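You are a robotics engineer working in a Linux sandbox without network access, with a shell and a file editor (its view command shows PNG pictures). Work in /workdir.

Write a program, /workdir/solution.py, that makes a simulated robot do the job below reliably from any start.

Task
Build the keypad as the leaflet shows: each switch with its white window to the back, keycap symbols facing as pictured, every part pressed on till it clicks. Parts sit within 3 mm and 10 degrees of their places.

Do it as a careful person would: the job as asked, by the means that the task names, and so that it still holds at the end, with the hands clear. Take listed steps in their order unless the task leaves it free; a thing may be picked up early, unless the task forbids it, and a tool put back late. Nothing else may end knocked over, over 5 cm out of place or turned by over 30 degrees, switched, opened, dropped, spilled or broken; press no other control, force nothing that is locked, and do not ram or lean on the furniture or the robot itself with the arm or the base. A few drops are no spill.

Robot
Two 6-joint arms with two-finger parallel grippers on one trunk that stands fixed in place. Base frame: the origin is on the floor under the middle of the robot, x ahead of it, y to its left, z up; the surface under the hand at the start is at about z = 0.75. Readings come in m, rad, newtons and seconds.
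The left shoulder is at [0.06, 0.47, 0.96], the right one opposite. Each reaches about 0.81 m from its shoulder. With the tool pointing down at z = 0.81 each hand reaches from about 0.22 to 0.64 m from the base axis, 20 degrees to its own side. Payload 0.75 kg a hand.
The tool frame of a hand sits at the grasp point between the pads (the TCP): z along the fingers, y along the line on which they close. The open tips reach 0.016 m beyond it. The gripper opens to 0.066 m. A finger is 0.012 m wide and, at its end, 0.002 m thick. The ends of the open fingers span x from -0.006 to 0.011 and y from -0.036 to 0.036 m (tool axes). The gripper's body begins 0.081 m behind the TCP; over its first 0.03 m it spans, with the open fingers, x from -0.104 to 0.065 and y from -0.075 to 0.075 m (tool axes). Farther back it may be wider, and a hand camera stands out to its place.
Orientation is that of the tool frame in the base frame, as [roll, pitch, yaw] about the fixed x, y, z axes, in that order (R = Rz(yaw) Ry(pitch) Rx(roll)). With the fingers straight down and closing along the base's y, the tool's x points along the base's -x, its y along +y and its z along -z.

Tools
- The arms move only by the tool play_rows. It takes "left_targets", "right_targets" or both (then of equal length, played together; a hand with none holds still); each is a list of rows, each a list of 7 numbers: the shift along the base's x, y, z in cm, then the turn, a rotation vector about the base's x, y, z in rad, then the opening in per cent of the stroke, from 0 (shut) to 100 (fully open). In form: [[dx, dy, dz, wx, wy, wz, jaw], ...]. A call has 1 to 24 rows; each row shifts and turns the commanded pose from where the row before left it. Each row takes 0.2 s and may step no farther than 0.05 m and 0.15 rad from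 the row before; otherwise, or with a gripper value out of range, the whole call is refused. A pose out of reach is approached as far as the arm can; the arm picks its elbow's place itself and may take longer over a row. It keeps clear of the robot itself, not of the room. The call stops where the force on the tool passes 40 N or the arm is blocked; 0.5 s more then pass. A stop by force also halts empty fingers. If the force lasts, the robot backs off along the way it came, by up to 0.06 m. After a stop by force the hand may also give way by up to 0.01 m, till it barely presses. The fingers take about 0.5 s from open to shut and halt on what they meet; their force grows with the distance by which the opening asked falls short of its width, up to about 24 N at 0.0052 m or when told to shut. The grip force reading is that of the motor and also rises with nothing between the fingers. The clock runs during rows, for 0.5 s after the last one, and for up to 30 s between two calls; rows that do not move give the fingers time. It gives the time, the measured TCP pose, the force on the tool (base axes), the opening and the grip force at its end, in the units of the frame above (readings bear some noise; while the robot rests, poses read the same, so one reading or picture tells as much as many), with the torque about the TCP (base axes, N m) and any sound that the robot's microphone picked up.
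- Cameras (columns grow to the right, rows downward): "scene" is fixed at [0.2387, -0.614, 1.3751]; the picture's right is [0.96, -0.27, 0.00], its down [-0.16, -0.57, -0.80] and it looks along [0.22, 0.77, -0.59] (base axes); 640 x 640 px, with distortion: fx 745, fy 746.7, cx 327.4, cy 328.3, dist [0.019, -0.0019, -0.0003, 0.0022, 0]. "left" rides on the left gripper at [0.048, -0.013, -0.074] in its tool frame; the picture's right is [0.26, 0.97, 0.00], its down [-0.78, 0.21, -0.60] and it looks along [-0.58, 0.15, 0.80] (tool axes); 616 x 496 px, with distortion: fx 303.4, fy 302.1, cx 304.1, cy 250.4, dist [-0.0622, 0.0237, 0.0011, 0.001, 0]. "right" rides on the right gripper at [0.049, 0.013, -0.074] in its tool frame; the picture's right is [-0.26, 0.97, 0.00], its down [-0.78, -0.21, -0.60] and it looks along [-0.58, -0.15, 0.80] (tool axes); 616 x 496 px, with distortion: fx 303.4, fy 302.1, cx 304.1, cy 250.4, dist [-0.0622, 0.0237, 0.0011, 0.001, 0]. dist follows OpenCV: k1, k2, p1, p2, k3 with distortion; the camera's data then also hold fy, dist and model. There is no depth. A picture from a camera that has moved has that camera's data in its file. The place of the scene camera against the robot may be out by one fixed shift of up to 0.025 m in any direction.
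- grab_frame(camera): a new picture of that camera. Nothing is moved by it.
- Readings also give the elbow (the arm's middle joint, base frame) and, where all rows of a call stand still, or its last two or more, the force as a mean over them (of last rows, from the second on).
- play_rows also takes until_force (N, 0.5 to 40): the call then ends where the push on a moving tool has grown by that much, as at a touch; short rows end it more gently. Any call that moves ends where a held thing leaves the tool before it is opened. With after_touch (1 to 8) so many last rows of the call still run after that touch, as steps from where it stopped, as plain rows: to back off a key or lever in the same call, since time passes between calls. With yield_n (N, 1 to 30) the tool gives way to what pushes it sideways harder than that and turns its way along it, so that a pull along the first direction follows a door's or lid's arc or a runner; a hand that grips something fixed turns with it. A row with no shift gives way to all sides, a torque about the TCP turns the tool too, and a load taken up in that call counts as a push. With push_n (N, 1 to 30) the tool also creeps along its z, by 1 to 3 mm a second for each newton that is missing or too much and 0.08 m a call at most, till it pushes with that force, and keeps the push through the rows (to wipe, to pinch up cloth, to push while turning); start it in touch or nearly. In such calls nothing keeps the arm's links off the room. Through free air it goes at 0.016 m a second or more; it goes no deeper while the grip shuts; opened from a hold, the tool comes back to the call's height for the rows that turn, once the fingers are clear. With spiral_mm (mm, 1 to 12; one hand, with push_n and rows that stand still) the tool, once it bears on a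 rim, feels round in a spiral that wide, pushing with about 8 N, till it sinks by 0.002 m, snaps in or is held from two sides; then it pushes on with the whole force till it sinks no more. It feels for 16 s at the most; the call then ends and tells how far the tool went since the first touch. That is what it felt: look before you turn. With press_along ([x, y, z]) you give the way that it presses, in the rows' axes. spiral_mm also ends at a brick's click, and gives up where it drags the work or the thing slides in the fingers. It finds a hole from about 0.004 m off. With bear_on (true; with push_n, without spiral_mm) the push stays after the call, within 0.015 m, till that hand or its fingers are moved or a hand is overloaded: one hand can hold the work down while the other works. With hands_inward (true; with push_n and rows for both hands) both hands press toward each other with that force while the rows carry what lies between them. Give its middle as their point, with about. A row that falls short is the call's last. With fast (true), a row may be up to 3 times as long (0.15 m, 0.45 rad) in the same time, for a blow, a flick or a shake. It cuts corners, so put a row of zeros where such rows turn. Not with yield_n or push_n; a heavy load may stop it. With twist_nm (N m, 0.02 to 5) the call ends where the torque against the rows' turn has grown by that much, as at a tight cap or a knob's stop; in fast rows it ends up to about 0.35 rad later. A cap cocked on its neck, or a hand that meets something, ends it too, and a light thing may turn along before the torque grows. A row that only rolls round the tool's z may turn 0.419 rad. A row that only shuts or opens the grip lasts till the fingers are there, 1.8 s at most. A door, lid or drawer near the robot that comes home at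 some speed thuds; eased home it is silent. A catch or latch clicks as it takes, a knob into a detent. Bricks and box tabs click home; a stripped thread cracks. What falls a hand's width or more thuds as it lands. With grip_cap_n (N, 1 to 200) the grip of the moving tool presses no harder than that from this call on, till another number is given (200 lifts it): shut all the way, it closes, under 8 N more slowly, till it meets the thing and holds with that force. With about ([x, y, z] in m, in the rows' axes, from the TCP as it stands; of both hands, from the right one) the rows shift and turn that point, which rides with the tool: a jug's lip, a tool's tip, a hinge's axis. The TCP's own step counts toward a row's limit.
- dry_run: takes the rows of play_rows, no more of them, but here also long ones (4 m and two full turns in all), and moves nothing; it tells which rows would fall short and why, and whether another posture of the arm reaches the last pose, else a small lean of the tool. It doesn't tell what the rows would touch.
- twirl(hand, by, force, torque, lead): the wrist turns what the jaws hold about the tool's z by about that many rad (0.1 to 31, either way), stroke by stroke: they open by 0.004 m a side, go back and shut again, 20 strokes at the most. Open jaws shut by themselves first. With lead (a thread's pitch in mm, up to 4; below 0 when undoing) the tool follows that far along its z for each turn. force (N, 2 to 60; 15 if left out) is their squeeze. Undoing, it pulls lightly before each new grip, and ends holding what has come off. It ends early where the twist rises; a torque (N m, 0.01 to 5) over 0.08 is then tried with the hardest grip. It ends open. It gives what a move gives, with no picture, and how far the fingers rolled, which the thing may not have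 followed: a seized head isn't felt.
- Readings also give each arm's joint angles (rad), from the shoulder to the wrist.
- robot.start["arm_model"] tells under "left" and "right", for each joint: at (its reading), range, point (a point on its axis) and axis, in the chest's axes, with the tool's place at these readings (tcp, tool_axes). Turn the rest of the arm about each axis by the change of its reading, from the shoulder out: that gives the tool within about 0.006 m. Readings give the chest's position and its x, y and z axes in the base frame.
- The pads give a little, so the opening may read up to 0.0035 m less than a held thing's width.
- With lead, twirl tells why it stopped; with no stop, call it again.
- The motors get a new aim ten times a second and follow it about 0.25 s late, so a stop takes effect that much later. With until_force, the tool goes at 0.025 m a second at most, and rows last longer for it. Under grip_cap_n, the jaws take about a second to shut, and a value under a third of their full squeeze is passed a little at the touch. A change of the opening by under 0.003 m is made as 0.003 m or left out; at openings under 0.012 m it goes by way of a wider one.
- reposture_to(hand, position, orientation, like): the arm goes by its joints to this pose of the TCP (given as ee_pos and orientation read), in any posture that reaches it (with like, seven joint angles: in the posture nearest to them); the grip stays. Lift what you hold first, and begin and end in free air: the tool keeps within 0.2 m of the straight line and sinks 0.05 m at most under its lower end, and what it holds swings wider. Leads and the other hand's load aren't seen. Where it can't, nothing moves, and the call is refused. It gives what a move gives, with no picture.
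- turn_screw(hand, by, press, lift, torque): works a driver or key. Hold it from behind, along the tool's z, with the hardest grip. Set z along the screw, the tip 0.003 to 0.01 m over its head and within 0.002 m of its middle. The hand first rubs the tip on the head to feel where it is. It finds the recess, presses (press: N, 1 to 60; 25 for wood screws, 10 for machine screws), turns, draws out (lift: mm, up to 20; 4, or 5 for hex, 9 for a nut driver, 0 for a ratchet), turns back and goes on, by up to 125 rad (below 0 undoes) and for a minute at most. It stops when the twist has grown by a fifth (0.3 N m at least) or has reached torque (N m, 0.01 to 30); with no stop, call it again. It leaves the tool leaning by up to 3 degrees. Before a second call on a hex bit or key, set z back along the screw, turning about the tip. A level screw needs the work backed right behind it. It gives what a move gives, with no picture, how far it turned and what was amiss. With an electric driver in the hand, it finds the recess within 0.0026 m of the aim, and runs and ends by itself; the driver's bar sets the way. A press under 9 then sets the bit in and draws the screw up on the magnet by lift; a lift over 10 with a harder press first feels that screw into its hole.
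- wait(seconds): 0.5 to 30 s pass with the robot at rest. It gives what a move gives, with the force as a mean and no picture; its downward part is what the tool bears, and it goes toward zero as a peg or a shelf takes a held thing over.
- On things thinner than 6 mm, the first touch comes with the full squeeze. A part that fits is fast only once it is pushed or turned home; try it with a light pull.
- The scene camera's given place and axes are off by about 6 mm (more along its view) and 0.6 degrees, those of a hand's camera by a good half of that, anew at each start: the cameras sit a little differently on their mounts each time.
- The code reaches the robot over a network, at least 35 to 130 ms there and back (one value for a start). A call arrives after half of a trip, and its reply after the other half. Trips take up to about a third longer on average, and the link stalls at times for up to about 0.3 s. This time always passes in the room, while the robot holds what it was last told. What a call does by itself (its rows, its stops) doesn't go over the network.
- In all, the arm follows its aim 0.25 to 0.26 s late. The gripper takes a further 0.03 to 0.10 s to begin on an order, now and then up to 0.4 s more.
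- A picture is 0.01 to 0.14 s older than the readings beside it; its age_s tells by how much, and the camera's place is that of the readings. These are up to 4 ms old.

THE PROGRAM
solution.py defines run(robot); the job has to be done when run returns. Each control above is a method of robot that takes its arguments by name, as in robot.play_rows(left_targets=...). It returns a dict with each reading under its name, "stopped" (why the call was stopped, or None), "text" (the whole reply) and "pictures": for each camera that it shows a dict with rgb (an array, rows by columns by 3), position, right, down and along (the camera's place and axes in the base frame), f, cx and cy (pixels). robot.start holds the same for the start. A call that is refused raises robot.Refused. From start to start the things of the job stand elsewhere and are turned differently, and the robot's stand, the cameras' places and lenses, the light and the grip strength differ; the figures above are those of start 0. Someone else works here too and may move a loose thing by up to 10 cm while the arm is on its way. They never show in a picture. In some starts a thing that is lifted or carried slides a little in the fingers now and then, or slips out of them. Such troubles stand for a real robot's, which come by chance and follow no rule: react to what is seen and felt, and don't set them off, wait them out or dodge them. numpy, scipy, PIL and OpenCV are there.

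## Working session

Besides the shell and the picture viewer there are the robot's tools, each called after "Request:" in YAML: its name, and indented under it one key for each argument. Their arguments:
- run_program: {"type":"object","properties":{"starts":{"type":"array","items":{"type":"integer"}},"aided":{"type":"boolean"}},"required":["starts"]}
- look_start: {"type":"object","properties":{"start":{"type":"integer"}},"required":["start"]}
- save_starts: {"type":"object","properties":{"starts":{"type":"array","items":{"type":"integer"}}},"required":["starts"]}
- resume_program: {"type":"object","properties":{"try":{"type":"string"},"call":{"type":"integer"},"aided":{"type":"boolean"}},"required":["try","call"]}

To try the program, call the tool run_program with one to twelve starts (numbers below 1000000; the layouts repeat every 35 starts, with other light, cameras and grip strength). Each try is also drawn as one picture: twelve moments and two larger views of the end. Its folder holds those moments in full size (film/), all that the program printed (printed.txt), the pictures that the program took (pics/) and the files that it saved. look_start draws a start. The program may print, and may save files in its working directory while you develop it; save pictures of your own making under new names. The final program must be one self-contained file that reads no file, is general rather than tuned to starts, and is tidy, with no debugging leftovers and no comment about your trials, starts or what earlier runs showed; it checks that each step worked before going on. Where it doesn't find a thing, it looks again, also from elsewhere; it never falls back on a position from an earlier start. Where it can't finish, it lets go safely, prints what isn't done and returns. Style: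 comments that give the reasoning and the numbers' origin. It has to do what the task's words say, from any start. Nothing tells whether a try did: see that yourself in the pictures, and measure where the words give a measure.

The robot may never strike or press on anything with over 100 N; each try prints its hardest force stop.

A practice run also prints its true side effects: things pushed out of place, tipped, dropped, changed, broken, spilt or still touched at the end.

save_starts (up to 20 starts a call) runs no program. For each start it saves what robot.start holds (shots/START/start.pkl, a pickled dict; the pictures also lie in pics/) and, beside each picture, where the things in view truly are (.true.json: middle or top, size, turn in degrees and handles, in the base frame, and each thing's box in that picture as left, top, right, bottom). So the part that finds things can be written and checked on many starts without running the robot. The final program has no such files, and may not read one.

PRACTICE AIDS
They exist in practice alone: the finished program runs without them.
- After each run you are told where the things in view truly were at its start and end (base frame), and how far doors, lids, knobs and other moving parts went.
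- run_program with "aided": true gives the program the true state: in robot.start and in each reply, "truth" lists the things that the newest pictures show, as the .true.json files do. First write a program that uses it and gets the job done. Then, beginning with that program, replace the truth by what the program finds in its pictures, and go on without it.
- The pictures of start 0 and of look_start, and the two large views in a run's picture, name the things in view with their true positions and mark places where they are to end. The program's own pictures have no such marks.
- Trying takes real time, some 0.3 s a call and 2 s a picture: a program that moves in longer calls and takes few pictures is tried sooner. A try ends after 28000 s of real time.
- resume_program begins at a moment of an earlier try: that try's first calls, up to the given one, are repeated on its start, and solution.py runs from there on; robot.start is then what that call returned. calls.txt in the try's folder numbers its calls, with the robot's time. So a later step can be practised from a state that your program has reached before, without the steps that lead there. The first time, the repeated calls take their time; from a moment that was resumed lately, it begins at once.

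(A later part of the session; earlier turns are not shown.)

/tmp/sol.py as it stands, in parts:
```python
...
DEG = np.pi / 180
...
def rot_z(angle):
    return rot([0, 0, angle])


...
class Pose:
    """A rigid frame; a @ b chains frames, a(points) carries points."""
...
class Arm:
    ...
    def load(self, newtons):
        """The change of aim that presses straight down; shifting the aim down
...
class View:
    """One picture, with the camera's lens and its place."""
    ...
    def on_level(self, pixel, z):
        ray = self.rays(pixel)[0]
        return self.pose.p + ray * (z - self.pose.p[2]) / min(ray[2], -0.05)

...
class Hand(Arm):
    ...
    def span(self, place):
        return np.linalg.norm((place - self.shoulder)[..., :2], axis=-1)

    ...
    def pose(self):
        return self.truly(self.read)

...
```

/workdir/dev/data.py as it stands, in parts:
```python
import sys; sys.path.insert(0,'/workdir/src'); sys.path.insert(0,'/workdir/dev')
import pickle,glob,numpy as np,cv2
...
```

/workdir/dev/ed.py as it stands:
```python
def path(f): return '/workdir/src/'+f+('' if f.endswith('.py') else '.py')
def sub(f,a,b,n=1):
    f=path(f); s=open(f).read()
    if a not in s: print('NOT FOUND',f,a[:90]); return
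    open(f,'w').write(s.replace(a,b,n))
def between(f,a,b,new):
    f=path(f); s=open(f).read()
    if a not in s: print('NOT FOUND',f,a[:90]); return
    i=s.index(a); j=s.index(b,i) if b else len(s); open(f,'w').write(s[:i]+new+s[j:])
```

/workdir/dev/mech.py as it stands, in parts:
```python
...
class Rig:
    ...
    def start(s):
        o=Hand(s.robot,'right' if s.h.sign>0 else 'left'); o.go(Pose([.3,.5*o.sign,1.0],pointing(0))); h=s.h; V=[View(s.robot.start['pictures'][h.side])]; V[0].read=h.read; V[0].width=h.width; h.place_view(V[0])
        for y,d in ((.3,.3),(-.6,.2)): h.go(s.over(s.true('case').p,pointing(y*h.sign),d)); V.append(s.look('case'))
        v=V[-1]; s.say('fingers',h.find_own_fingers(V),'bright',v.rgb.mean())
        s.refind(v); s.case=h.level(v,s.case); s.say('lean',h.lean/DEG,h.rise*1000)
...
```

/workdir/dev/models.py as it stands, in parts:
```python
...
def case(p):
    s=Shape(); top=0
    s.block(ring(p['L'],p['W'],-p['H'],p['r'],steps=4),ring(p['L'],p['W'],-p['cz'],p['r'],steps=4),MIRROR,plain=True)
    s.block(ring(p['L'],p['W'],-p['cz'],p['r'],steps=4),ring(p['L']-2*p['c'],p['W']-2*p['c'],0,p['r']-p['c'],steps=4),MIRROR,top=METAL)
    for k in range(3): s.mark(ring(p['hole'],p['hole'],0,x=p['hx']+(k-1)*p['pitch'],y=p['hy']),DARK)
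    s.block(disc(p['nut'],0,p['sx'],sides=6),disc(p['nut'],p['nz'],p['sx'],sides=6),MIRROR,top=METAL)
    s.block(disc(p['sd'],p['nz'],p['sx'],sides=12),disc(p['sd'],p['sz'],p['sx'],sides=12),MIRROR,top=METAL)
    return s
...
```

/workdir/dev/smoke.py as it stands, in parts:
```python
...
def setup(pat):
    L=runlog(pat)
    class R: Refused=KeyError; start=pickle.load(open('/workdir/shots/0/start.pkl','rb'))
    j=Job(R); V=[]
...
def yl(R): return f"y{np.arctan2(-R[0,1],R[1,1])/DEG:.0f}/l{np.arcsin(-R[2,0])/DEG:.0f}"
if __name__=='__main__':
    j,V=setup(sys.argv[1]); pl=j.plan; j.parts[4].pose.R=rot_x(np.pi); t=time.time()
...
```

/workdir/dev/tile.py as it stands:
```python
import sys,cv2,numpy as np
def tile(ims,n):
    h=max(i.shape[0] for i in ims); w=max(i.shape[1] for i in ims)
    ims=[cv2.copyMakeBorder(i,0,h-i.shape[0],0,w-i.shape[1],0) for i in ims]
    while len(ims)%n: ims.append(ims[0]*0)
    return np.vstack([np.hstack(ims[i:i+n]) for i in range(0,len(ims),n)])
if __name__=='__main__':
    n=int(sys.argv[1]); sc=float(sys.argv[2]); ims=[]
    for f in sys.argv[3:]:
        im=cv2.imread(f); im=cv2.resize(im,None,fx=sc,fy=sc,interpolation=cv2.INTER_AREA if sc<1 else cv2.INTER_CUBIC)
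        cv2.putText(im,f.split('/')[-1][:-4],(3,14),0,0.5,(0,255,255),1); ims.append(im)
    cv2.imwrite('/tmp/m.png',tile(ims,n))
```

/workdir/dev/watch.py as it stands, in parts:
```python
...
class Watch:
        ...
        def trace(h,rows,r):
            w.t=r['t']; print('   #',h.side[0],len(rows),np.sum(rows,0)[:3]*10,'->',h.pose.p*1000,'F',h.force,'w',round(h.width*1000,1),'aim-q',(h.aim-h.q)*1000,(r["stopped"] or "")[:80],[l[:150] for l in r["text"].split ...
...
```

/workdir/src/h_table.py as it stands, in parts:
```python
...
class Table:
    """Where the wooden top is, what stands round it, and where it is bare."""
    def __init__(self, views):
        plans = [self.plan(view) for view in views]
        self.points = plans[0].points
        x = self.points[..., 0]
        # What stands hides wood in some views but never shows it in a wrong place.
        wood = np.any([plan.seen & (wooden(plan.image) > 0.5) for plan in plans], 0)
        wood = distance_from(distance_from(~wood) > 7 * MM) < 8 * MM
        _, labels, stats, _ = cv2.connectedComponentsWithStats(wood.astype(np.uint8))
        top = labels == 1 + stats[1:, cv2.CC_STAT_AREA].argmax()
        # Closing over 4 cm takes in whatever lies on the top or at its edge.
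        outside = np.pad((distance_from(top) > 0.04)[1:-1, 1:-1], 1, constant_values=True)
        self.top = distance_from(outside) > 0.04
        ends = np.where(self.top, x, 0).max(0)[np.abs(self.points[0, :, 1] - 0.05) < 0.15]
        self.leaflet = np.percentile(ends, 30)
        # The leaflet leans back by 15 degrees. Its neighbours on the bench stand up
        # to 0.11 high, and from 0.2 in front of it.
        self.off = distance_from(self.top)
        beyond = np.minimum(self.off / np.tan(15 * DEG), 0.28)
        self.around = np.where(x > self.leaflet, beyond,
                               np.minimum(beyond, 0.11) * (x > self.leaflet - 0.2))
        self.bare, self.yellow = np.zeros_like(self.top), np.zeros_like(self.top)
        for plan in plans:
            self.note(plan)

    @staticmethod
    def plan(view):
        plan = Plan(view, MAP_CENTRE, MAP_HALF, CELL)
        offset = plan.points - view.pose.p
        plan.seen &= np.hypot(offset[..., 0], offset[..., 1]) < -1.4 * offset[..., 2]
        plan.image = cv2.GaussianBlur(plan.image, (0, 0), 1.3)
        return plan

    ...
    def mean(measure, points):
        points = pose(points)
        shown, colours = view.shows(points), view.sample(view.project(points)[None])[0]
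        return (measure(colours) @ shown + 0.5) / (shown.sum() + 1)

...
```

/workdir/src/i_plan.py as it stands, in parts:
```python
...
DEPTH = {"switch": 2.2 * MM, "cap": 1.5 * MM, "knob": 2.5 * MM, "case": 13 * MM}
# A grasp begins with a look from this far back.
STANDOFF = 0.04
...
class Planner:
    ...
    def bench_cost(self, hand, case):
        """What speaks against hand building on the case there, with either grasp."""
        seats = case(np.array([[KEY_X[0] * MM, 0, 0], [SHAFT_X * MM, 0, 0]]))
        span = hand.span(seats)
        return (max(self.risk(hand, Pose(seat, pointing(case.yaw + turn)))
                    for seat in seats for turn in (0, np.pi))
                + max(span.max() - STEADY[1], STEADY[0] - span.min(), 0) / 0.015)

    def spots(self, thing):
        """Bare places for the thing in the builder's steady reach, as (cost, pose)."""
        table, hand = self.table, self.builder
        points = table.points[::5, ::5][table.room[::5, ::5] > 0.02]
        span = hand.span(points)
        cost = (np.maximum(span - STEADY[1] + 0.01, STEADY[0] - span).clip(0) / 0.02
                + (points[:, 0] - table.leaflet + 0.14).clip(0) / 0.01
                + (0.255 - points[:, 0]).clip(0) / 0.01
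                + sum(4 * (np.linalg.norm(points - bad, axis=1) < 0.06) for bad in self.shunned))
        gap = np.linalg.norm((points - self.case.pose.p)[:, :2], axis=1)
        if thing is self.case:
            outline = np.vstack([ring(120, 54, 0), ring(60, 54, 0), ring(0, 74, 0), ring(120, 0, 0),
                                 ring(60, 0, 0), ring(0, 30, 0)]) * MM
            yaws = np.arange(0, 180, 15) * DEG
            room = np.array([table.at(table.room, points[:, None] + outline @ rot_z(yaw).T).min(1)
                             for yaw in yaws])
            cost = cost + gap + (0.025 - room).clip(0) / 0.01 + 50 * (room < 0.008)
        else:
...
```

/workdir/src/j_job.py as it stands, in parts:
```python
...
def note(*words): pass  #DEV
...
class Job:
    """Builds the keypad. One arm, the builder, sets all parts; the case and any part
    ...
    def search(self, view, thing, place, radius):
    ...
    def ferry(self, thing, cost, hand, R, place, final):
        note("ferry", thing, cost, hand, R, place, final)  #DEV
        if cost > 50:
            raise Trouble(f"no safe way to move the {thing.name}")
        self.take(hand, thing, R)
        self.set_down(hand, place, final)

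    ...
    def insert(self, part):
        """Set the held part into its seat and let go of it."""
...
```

View /workdir/runs/048_start167/film.png

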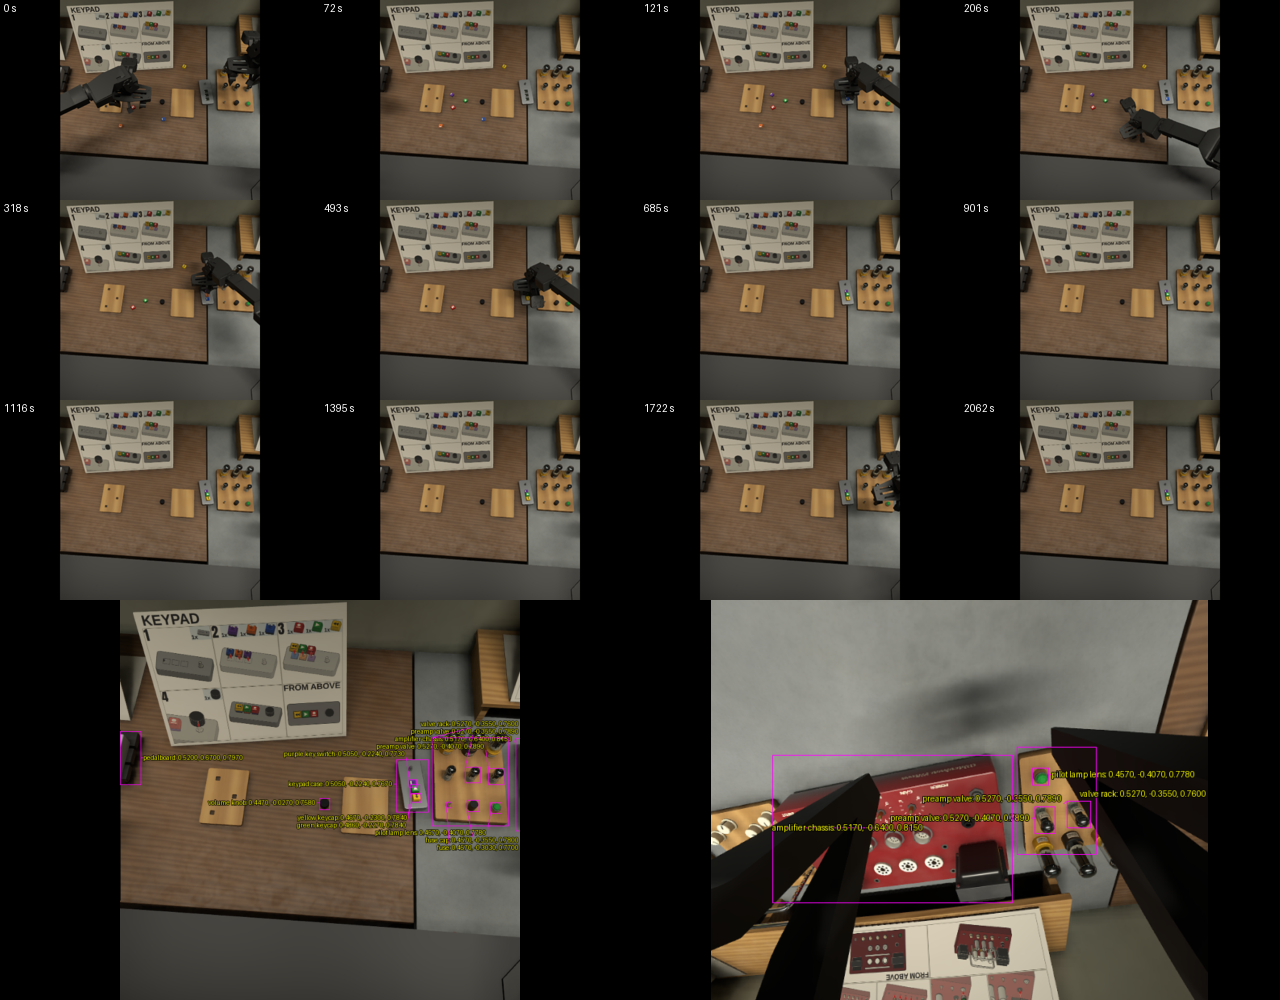

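```bash
cd /workdir; ls runs/048_start167 runs/048_start167/film; ls runs/048_start167/pics | wc -l; ls runs/048_start167/pics | head -8; grep -n "left the tool" runs/048_start167/calls.txt | head; sed -n '1,3p' runs/048_start167/calls.txt | cut -c1-300
```

```text
runs/048_start167:
calls.txt
film
film.png
pics
printed.txt
solution.py

runs/048_start167/film:
00_0s.png
01_72s.png
02_121s.png
03_206s.png
04_318s.png
05_493s.png
06_685s.png
07_901s.png
08_1116s.png
09_1395s.png
10_1722s.png
11_2062s.png
810
000_left.json
000_left.png
000_right.json
000_right.png
000_scene.json
000_scene.png
004_left.json
004_left.png
1 3.3 s play_rows
2 6.2 s play_rows
3 6.3 s grab_frame
```

```bash
cd /workdir; awk '$2>545 && $2<700' runs/048_start167/calls.txt | awk '{printf "%s:%s:%s ", $1,$2,substr($4,1,1)}'; echo; ls runs/048_start167/pics | grep png | sed -n '95,135p' | tr '\n' ' '; cat runs/048_start167/pics/004_left.json | head -c 600
```

```text
348:551.8:p 349:553.8:p 350:558.9:p 351:559.0:g 352:560.3:p 353:560.4:g 354:561.5:p 355:562.5:p 356:563.8:p 357:565.0:p 358:568.2:p 359:569.5:p 360:570.7:p 361:571.9:p 362:572.8:p 363:574.0:p 364:575.9:p 365:577.7:p 366:577.8:g 367:583.9:p 368:585.9:p 369:590.8:p 370:590.9:g 371:592.5:p 372:592.6:g 373:593.8:p 374:595.1:p 375:596.1:p 376:597.3:p 377:598.2:p 378:599.2:p 379:600.0:p 380:600.8:p 381:602.0:p 382:603.1:p 383:605.4:p 384:606.2:p 385:607.4:p 386:609.2:p 387:611.2:p 388:611.3:g 389:615.2:p 390:615.3:g 391:621.1:p 392:622.3:p 393:622.5:g 394:628.1:p 395:629.3:p 396:629.4:g 397:631.5:p 398:631.6:g 399:634.5:p 400:634.6:g 401:636.5:p 402:636.6:g 403:638.5:p 404:638.8:g 405:643.7:p 406:646.3:p 407:646.4:g 408:648.5:p 409:648.6:g 410:651.5:p 411:651.6:g 412:653.4:p 413:653.5:g 414:655.4:p 415:655.5:g 416:671.0:p 417:671.1:g 418:673.2:p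 419:673.3:g 420:676.2:p 421:676.3:g 422:678.2:p 423:678.3:g 424:680.1:p 425:680.2:g 426:685.4:p 427:688.2:p 428:688.3:g 429:690.4:p 430:690.5:g 431:693.4:p 432:693.5:g 433:695.4:p 434:695.5:g 435:697.4:p 436:697.5:g 
1145_right.png 1147_right.png 1150_left.png 1152_left.png 1154_left.png 1156_left.png 1158_left.png 127_left.png 132_right.png 134_right.png 150_right.png 152_right.png 155_right.png 161_right.png 170_right.png 172_right.png 174_right.png 179_left.png 181_left.png 198_left.png 202_right.png 205_right.png 215_right.png 217_right.png 219_right.png 225_right.png 235_right.png 238_right.png 240_right.png 242_right.png 244_right.png 260_right.png 262_right.png 264_right.png 279_right.png 281_right.png 283_right.png 298_right.png 300_right.png 303_right.png 311_right.png {"position": [0.2968, 0.2811, 1.0688], "right": [0.008, 0.9977, 0.0675], "down": [0.9252, -0.033, 0.378], "along": [0.3794, 0.0594, -0.9233], "f": 303.4, "cx": 304.1, "cy": 250.4, "fy": 302.1, "dist": [-0.0622, 0.0237, 0.0011, 0.001, 0], "model": "radial", "age_s": 0.114}
```

```bash
cd /workdir; cat > dev/sheet.py <<'E'
"""sheet.py RUN a b [cols] [width]: the program's own pictures numbered a..b -> /tmp/s.png"""
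import sys,glob,cv2,numpy as np,json,os
run,a,b=sys.argv[1],int(sys.argv[2]),int(sys.argv[3]); cols=int(sys.argv[4]) if len(sys.argv)>4 else 4; w=int(sys.argv[5]) if len(sys.argv)>5 else 400
fs=sorted((int(os.path.basename(f).split('_')[0]),f) for f in glob.glob(f'/workdir/runs/{run}*/pics/*.png'))
ims=[]
for n,f in fs:
    if a<=n<=b:
        im=cv2.imread(f); im=cv2.resize(np.clip(im*(110/max(im.mean(),60))**.7,0,255).astype('uint8'),(w,w*496//616),interpolation=cv2.INTER_AREA); p=json.load(open(f[:-4]+'.json'))['position']
        cv2.putText(im,f"{os.path.basename(f)[:-4]} {np.round(p,2)}",(3,14),0,.45,(0,255,255),1); ims.append(im)
ims+=[ims[0]*0]*(-len(ims)%cols)
cv2.imwrite('/tmp/s.png',np.vstack([np.hstack(ims[i:i+cols]) for i in range(0,len(ims),cols)])); print(len(ims))
E
ls runs/048_start167/pics | grep png | sort -n | awk -F_ '$1>360 && $1<480' | tr '\n' ' '; python dev/sheet.py 048_start167 378 430 4 380
```

```text
367_right.png 369_right.png 371_right.png 373_right.png 375_right.png 385_right.png 388_right.png 393_left.png 395_left.png 408_left.png 413_right.png 415_right.png 431_right.png 434_right.png 437_right.png 440_right.png 442_right.png 444_right.png 446_right.png 448_right.png 451_left.png 454_left.png 456_left.png 458_left.png 460_left.png 462_left.png 464_left.png 466_left.png 468_left.png 470_left.png 474_right.png 476_right.png 478_right.png 8
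```

```bash
cd /workdir; python dev/sheet.py 048_start167 408 446 3 500
```

```text
12
```

View /tmp/s.png

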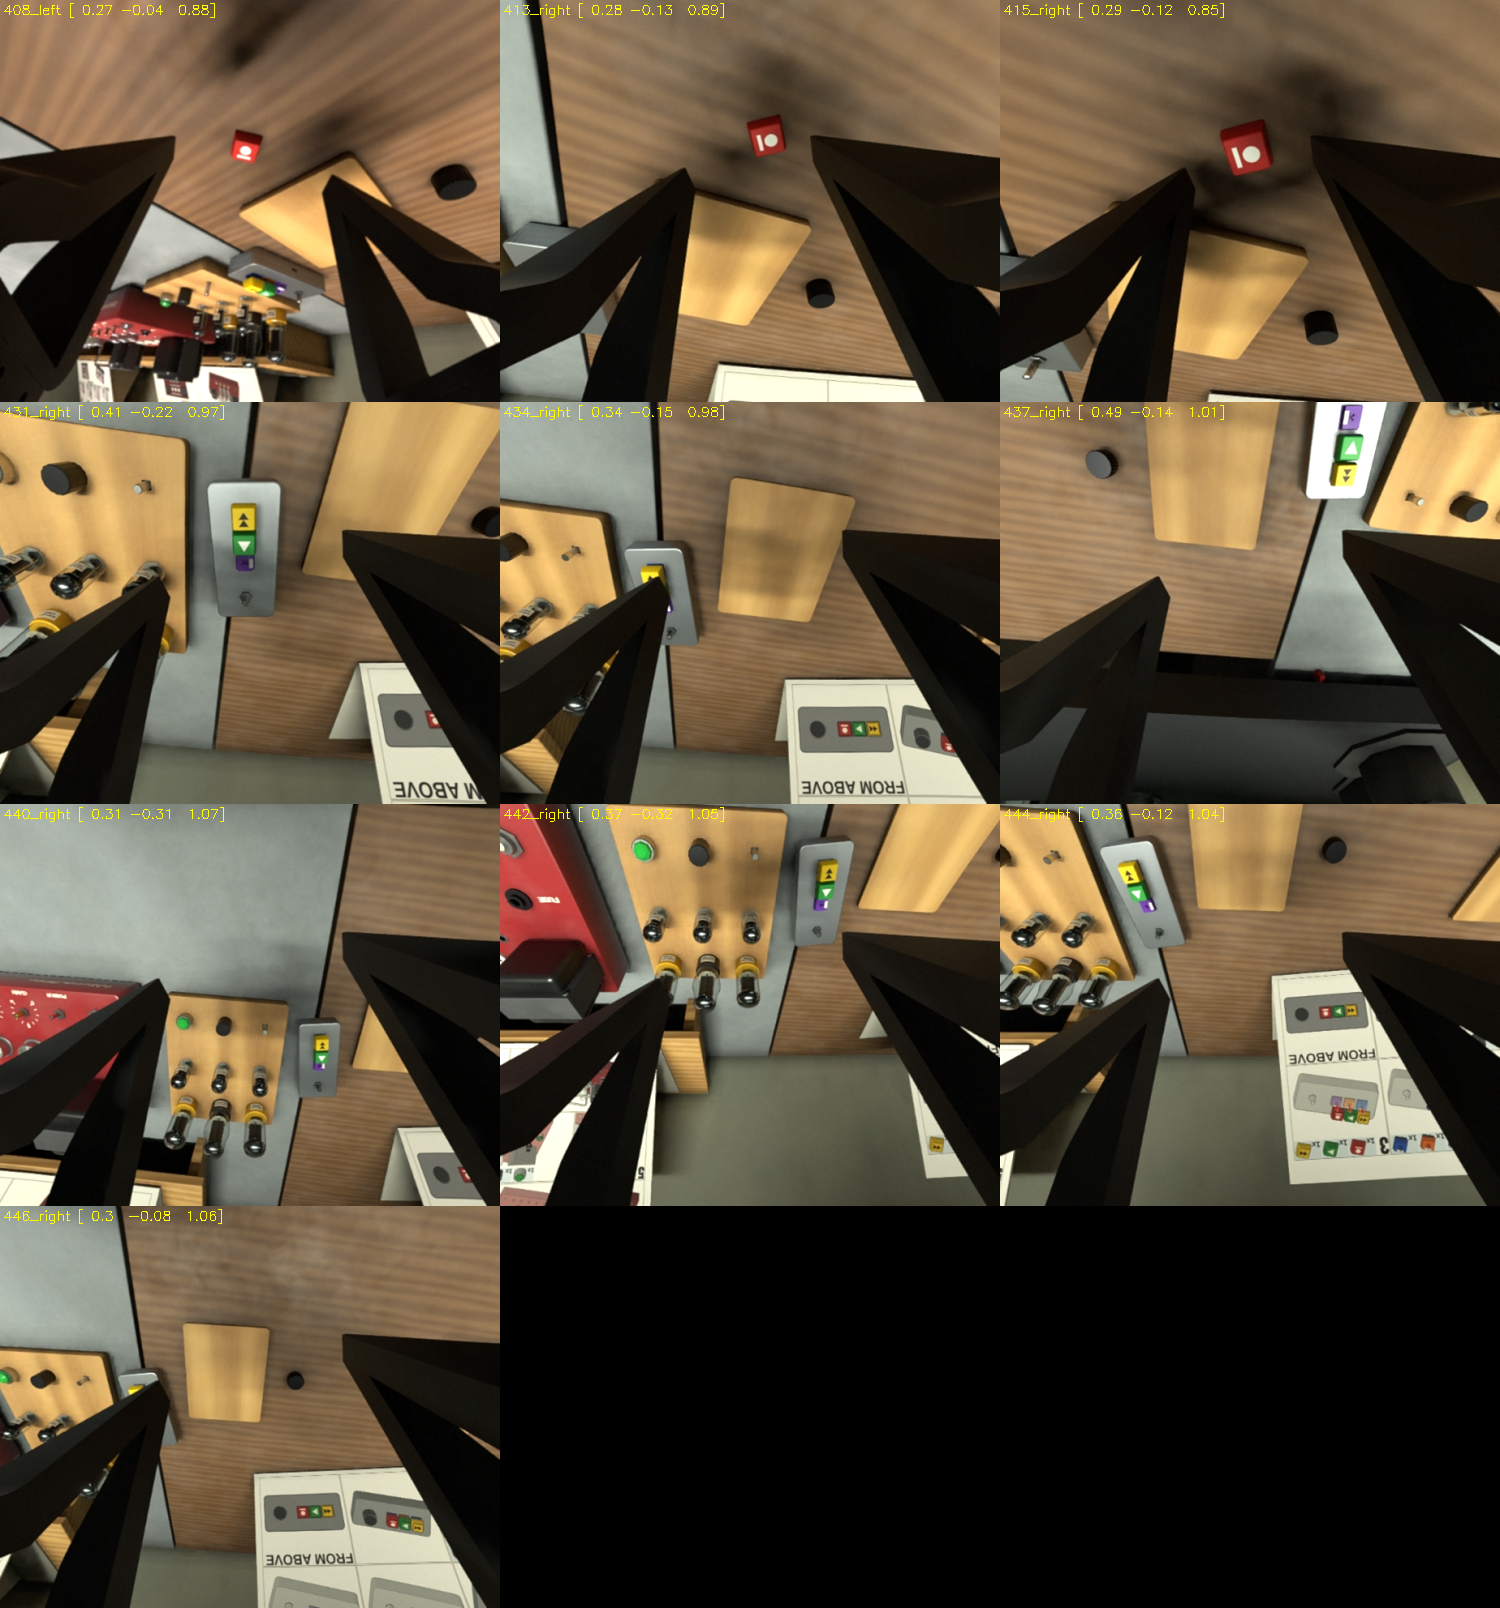

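```bash
cd /workdir; cat > /tmp/w.py <<'E'
import sys,json; sys.path.insert(0,'/workdir/src')
from j_job import *
np.set_printoptions(precision=3,suppress=True)
f='/workdir/runs/048_start167/pics/437_right'
d=json.load(open(f+'.json')); d['rgb']=cv2.imread(f+'.png')[...,::-1].astype(float); v=View(d)
s=616/500
for n,px in [('cap',(320,676-402)),('bench corner',(275,668-402)),('table edge',(200,658-402)),('case end',(335,497-402)),('knob',(101,464-402))]: print(n,v.on_level(np.array(px)*s,.757))
im=cv2.imread(f+'.png'); cv2.imwrite('/tmp/s.png',cv2.resize(np.clip(im[290:390,320:470]*2.2,0,255).astype('uint8'),None,fx=4,fy=4,interpolation=cv2.INTER_CUBIC))
E
python /tmp/w.py; cat > /tmp/sl.py <<'E'
import re,glob,pickle,sys,numpy as np
sys.path.insert(0,'/workdir/src'); import j_job
for f in sorted(glob.glob('/workdir/runs/0[34]*/trace.txt')):
    L=open(f).read().splitlines(); held=None; ev=[]
    for i,l in enumerate(L):
        m=re.search(r"v(\d+) gripped (.*?) [\d.]+ \[",l)
        if m: held=m[2]; v=int(m[1])
        m=re.search(r"^\d+s v(\d+) SETBACK.*(left the tool|slipped out)",l)
        if m and held:
            t=[x for x in L[max(i-3,0):i] if '->' in x and '#' in x]
            if t: ev.append((held,int(m[1]),np.array(re.search(r"-> \[(.*?)\]",t[-1])[1].split(),float),np.array(re.search(r"\[(.*?)\] ->",t[-1])[1].split(),float)))
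    if not ev: continue
    try: log=pickle.load(open(f.replace('trace.txt','log.pkl'),'rb'))
    except Exception: continue
    for n,v,p,mv in ev:
        old=log[v]['truth'].get(n,{}).get('centre'); new=None
        for d in log[v+1:v+40]:
            c=d['truth'].get(n,{}).get('centre')
            if c!=old: new=np.array(c)*1000; break
        print(f.split('/')[3][:3]+f.split('/')[3][9:],n.split()[-1],'h%.0f'%(p[2]-750),'mv%.0f'%np.hypot(*mv[:2]),'lost' if new is None else 'd%.0f'%np.hypot(*(new-p)[:2]),end=' | ')
E
python /tmp/sl.py
```

```text
cap [ 0.184 -0.298  0.757]
bench corner [ 0.203 -0.22   0.757]
table edge [ 0.222 -0.106  0.757]
case end [ 0.454 -0.244  0.757]
knob [ 0.468 -0.023  0.757]
03270 cap h71 mv259 d4 | 03270 cap h74 mv440 d106 | 03271 cap h54 mv183 d45 | 03338 knob h39 mv2 d18 | 03344 case h40 mv3 d6 | 03344 cap h12 mv2 d53 | 03344 cap h66 mv150 d15 | 03362 cap h11 mv0 d9 | 03362 cap h73 mv211 d38 | 03443 switch h50 mv4 d88 | 038124 cap h68 mv83 d144 | 04162 switch h66 mv214 d78 | 043138 switch h34 mv3 d41 | 043138 cap h79 mv144 d39 | 043138 cap h43 mv0 d12 | 043140 cap h47 mv0 d16 | 043141 cap h73 mv151 d55 | 046146 cap h10 mv5 d26 | 046147 cap h27 mv1 d23 | 046148 case h66 mv263 d76 | 046149 cap h69 mv127 d109 | 047151 knob h40 mv2 d9 | 047156 switch h37 mv3 d3 | 047156 switch h11 mv0 d130 | 
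```

View /tmp/s.png

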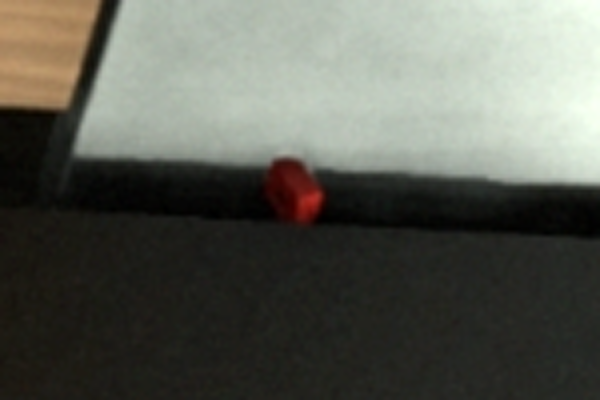

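```bash
cd /workdir; cat > dev/bench.py <<'E'
"""Where the planner would build, on one logged survey per layout."""
import sys,time,glob,os; sys.path.insert(0,'/workdir/dev')
from data import *
from j_job import *
from multiprocessing import Pool
def prep(f):
    out='/tmp/bench_%s.pkl'%f.split('/')[3]
    if not os.path.exists(out):
        L=pickle.load(open(f,'rb')); n=[i for i,d in enumerate(L) if 'table' in d][0]+1; V=[]
        for d in L[:n]:
            v=load(d); v.image*=[e['gains'] for e in L if e['side']==d['side']][-1]/d['gains']; V.append(v)
        T={}
        for d in L[:n+2]: T={**d['truth'],**T}
        pickle.dump((V,T),open(out,'wb'))
    return pickle.load(open(out,'rb'))
def job(f):
    V,T=prep(f)
    class R: start=pickle.load(open('/workdir/shots/0/start.pkl','rb'))
    j=Job(R); j.plan.table=Table(V)
    for p in j.parts+[j.case]:
        t=T.get(p.name)
        if t: p.pose=Pose(np.array(t['centre'])+[0,0,.005*(p is j.case)],rot_z(t['yaw']*DEG))
    return j
def one(a):
    lay,f=a; j=job(f); pl=j.plan; t=pl.table; res=[]
    for h in j.hands:
        pl.builder=h; far=sum(h.span(p.pose.p)>.62 for p in j.parts if p.pose)
        here=pl.bench_cost(h,j.case.pose); m=pl.ferry(j.hands,j.case)
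        stay=here<1.5 or here<min(m[0]+1,15)
        res.append((far/2+min(here,m[0]+1),h.side[0],'stay' if stay else 'move',j.case.pose.p if stay else m[3],here if stay else m[0],h))
    c,s,what,p,cost,h=min(res,key=lambda r:r[0])
    front=np.median(np.where(t.top,t.points[...,0],9).min(0)[np.abs(t.points[0,:,1]-.05)<.15])
    return f"{lay:2d} {s} {what} ({p[0]*1000:.0f},{p[1]*1000:.0f}) c{cost:.1f} span{h.span(p)*1000:.0f} front{front*1000:.0f} brink{(p[0]-front)*1000:.0f}"
def runs():
    R={}
    for f in sorted(glob.glob('/workdir/runs/0[234]*/log.pkl')):
        if int(f.split('/')[3][:3])>=27 and os.path.getsize(f)>3e6 and not f.split('/')[3].startswith(('042','044','045')): R[int(f.split('start')[1].split('/')[0])%35]=f
    return sorted(R.items())
if __name__=='__main__':
    with Pool(6) as P: o=P.map(one,runs())
    for i in range(0,len(o),2): print('   |   '.join(x.ljust(58) for x in o[i:i+2]))
E
nproc; timeout 550 python dev/bench.py
```

```text
2
 0 l move (330,180) c0.2 span396 front242 brink88            |    1 l move (300,110) c0.1 span433 front144 brink156        
 2 l move (270,40) c1.3 span479 front154 brink116            |    3 l move (300,100) c1.6 span441 front144 brink156        
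 4 l move (310,80) c0.4 span463 front240 brink70             |    5 l move (320,100) c0.7 span452 front226 brink94         
 6 l move (290,140) c0.2 span402 front138 brink152           |    7 r move (280,-50) c0.5 span474 front158 brink122        
 8 r move (300,-70) c1.2 span466 front146 brink154           |    9 l move (290,100) c0.3 span436 front212 brink78         
10 l move (270,100) c0.3 span425 front138 brink132           |   11 l stay (379,77) c1.0 span506 front138 brink241         
12 l move (290,100) c0.8 span436 front138 brink152           |   13 l stay (341,94) c0.0 span469 front156 brink185         
14 l stay (386,155) c0.6 span453 front146 brink240           |   15 l move (330,110) c0.3 span450 front244 brink86         
16 l stay (459,140) c2.1 span518 front148 brink311           |   17 r move (270,-120) c0.7 span408 front154 brink116       
18 l move (480,280) c0.5 span461 front146 brink334           |   19 l move (280,120) c0.2 span413 front158 brink122        
20 l move (290,110) c15.3 span427 front146 brink144          |   21 l move (470,390) c0.7 span418 front242 brink228        
22 l move (270,90) c0.2 span434 front132 brink138            |   23 l move (270,20) c3.1 span497 front218 brink52          
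24 r move (280,-140) c0.8 span397 front144 brink136          |   26 l move (470,370) c0.3 span422 front231 brink239        
27 r stay (507,-224) c7.9 span510 front152 brink355          |   28 r stay (350,-52) c0.1 span509 front148 brink202        
29 l move (260,110) c2.2 span412 front144 brink116           |   30 r move (280,-50) c0.7 span474 front148 brink132        
31 l move (320,70) c0.2 span477 front194 brink126            |   32 l move (490,370) c0.3 span441 front238 brink252        
33 l stay (451,174) c1.0 span490 front144 brink307           |   34 r move (310,-130) c0.5 span422 front146 brink164       
```

```bash
cd /workdir/dev; python - <<'E'
from ed import *
sub('h_table','''        ends = np.where(self.top, x, 0).max(0)[np.abs(self.points[0, :, 1] - 0.05) < 0.15]
        self.leaflet = np.percentile(ends, 30)
''','''        middle = np.abs(self.points[0, :, 1] - 0.05) < 0.15
        self.front = np.median(np.where(self.top, x, 1).min(0)[middle])
        self.leaflet = np.percentile(np.where(self.top, x, 0).max(0)[middle], 30)
''')
sub('i_plan','''                + (0.255 - points[:, 0]).clip(0) / 0.01
''','''                + (0.255 - points[:, 0]).clip(0) / 0.01
                + (table.front + TUMBLE - points[:, 0]).clip(0) / 0.05
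''')
sub('i_plan','''# A grasp begins with''','''# A part that slips from the fingers tumbles up to this far, and is lost over the front edge.
TUMBLE = 0.16
# A grasp begins with''')
E
cd ..; timeout 570 python dev/bench.py
```

```text
 0 l move (510,370) c0.3 span461 front242 brink268           |    1 l move (300,130) c0.2 span416 front144 brink156        
 2 l move (360,160) c1.8 span431 front154 brink206           |    3 l move (300,100) c1.7 span441 front144 brink156        
 4 l move (470,340) c0.6 span430 front240 brink230           |    5 l move (330,90) c1.8 span466 front226 brink104         
 6 l move (300,130) c0.2 span416 front138 brink162           |    7 r move (300,-70) c1.0 span466 front158 brink142        
 8 l move (350,110) c0.3 span462 front146 brink204           |    9 l move (350,220) c0.7 span383 front212 brink138        
10 l move (280,100) c0.8 span430 front138 brink142           |   11 l stay (379,77) c1.0 span506 front138 brink241         
12 l move (290,100) c1.0 span436 front138 brink152           |   13 l stay (341,94) c0.0 span469 front156 brink185         
14 l stay (386,155) c0.6 span453 front146 brink240           |   15 l move (400,300) c0.9 span380 front244 brink156        
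16 l stay (459,140) c2.1 span518 front148 brink311           |   17 l move (420,290) c0.4 span402 front154 brink266        
18 l move (460,280) c0.5 span443 front146 brink314           |   19 l move (290,140) c0.9 span402 front158 brink132        
20 l move (310,140) c15.3 span414 front146 brink164          |   21 l move (470,390) c0.7 span418 front242 brink228        
22 l move (280,90) c0.4 span439 front132 brink148            |   23 l move (300,10) c5.6 span519 front218 brink82          
24 r move (330,-140) c1.2 span426 front144 brink186          |   26 l move (470,370) c0.3 span422 front231 brink239        
27 r stay (507,-224) c7.9 span510 front152 brink355          |   28 r stay (350,-52) c0.1 span509 front148 brink202        
29 l stay (419,61) c3.8 span544 front144 brink275            |   30 r move (300,-40) c0.9 span492 front148 brink152        
31 l move (450,330) c0.4 span414 front194 brink256           |   32 l move (470,360) c0.3 span424 front238 brink232        
33 l stay (451,174) c1.0 span490 front144 brink307           |   34 r move (310,-130) c0.3 span422 front146 brink164       
```

```bash
cd /workdir; sed -i 's|points\[:, 0\]).clip(0) / 0.05$|points[:, 0]).clip(0) / 0.08|' src/i_plan.py; grep -n "TUMBLE" src/i_plan.py; cat > dev/last.py <<'E'
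"""last.py RUN: the last hand picture of each start of that run -> /tmp/s.png"""
import sys,glob,cv2,numpy as np,os
ims=[]
for r in sorted(glob.glob(f'/workdir/runs/{sys.argv[1]}*')):
    f=max(glob.glob(r+'/pics/*.png'),key=lambda f:int(os.path.basename(f).split('_')[0]))
    im=cv2.imread(f)[20:320,130:490]; im=np.clip(im*(110/max(im.mean(),50))**.7,0,255).astype('uint8'); im=cv2.resize(im,(300,250),interpolation=cv2.INTER_AREA)
    cv2.putText(im,r.split('start')[1],(3,16),0,.6,(0,255,255),2); ims.append(im)
cols=5 if len(ims)>4 else len(ims); ims+=[ims[0]*0]*(-len(ims)%cols)
cv2.imwrite('/tmp/s.png',np.vstack([np.hstack(ims[i:i+cols]) for i in range(0,len(ims),cols)]))
E
python dev/last.py 048
```

```text
23:TUMBLE = 0.16
169:                + (table.front + TUMBLE - points[:, 0]).clip(0) / 0.08
```

View /tmp/s.png

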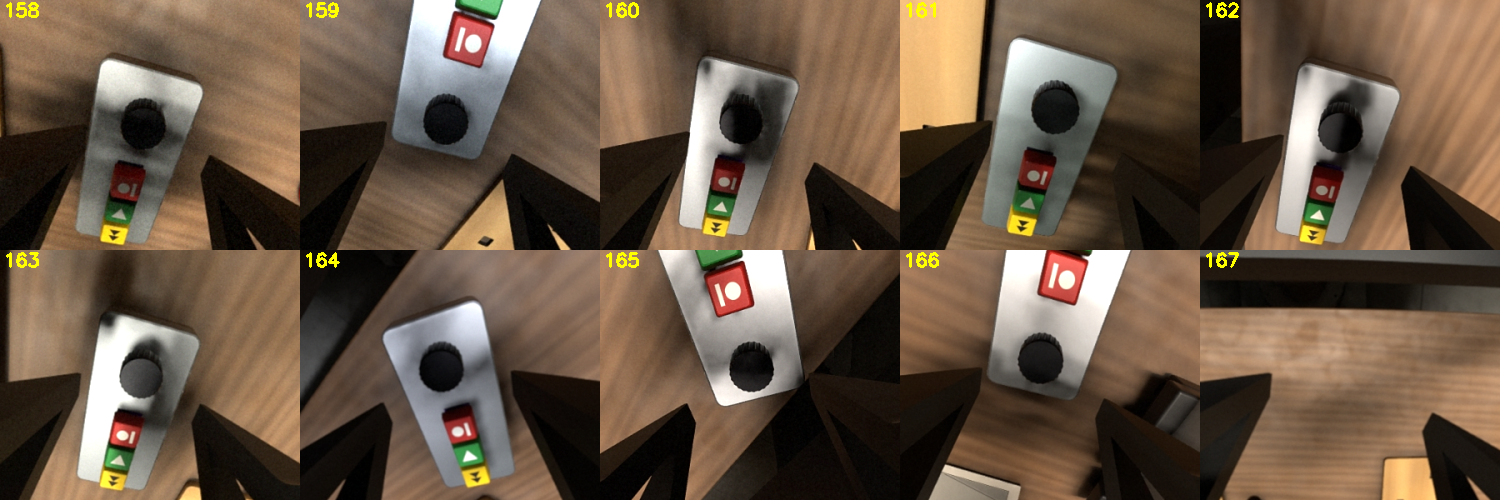

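```bash
cd /workdir; cat > /tmp/mp.py <<'E'
import sys; sys.path.insert(0,'/workdir/dev')
from bench import *
R=dict(runs()); ims=[]
for lay in map(int,sys.argv[1:]):
    V,T=prep(R[lay]); t=Table(V); P=[Table.plan(v) for v in V]
    w=np.array([p.seen for p in P])[...,None]; mean=(np.array([p.image for p in P])*w).sum(0)/np.maximum(w.sum(0),1)
    im=np.clip(mean*1.6,0,255).astype('uint8')[...,::-1].copy()
    for m,c in ((t.top,(255,0,0)),(t.bare,(0,255,0))): cv2.drawContours(im,cv2.findContours(m.astype('uint8'),cv2.RETR_LIST,cv2.CHAIN_APPROX_NONE)[0],-1,c,1)
    for x in (.15,.2,.25): im[int((x+.04)/.002),::6]=(0,0,255)
    im=im[60:260,70:440][::-1,::-1].copy(); cv2.putText(im,f"{lay} rack {T.get('keycap rack',T.get('cap rack',{})).get('centre',[0])[0]}",(3,14),0,.5,(0,255,255),1); ims.append(im)
cv2.imwrite('/tmp/s.png',np.vstack([np.hstack(ims[i:i+4]) for i in range(0,len(ims),4)]))
E
python /tmp/mp.py 24 22 27 6 0 9 23 3
```

```text
(no output)
```

View /tmp/s.png

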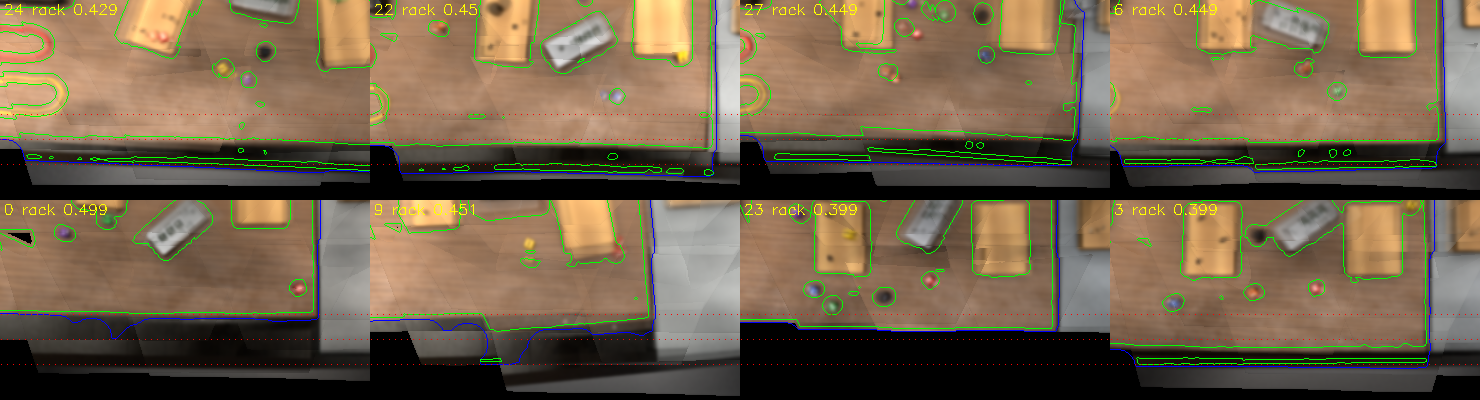

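```bash
cd /workdir/dev; python - <<'E'
from ed import *
sub('h_table','''        self.front = np.median(np.where(self.top, x, 1).min(0)[middle])
''','')
sub('h_table','''        for plan in plans:
            self.note(plan)
''','''        for plan in plans:
            self.note(plan)
        # A thin strip of the trunk mirrors the wood, so the edge is taken from wide places.
        self.front = np.median(np.where(self.room > 0.015, x, 1).min(0)[middle]) - 0.015
''')
sub('/../dev/bench','''front=np.median(np.where(t.top,t.points[...,0],9).min(0)[np.abs(t.points[0,:,1]-.05)<.15])''','front=t.front')
E
cd ..; timeout 570 python dev/bench.py | sed -E 's/ +/ /g'
```

```text
 0 l move (510,370) c0.3 span461 front251 brink259 | 1 l move (300,130) c0.9 span416 front199 brink101 
 2 l move (360,160) c2.0 span431 front217 brink143 | 3 l move (300,100) c2.1 span441 front183 brink117 
 4 l move (470,340) c0.6 span430 front245 brink225 | 5 l move (330,90) c1.8 span466 front259 brink71 
 6 l move (450,350) c0.6 span408 front197 brink253 | 7 r move (300,-70) c1.4 span466 front201 brink99 
 8 l move (350,100) c0.4 span470 front203 brink147 | 9 l move (350,220) c0.7 span383 front229 brink121 
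10 l move (270,100) c1.5 span425 front205 brink65 | 11 l stay (379,77) c1.0 span506 front179 brink200 
12 l move (340,220) c1.8 span375 front241 brink99 | 13 l stay (341,94) c0.0 span469 front215 brink126 
14 l stay (386,155) c0.6 span453 front207 brink179 | 15 l move (400,300) c1.1 span380 front261 brink139 
16 l stay (459,140) c2.1 span518 front203 brink256 | 17 l move (420,290) c0.4 span402 front209 brink211 
18 l move (460,280) c0.5 span443 front253 brink207 | 19 l move (280,120) c1.2 span413 front197 brink83 
20 l move (300,130) c15.9 span416 front185 brink115 | 21 l move (470,390) c0.7 span418 front251 brink219 
22 l move (280,90) c1.1 span439 front191 brink89 | 23 l move (300,10) c5.0 span519 front223 brink77 
24 r move (330,-140) c1.6 span426 front203 brink127 | 26 l move (470,370) c0.3 span422 front245 brink225 
27 r stay (507,-224) c7.9 span510 front217 brink290 | 28 r stay (350,-52) c0.1 span509 front205 brink145 
29 l stay (419,61) c3.8 span544 front187 brink232 | 30 r move (290,-40) c1.6 span488 front209 brink81 
31 l move (450,330) c0.4 span414 front213 brink237 | 32 l move (470,360) c0.3 span424 front271 brink199 
33 l stay (451,174) c1.0 span490 front199 brink252 | 34 l move (390,220) c0.3 span414 front205 brink185 
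```

```bash
cd /workdir; python dev/build.py; cp solution.py dev/good3.py
```

```text
/workdir/solution.py 2115 lines; long: []
used once: ['__call__', '__matmul__']
```

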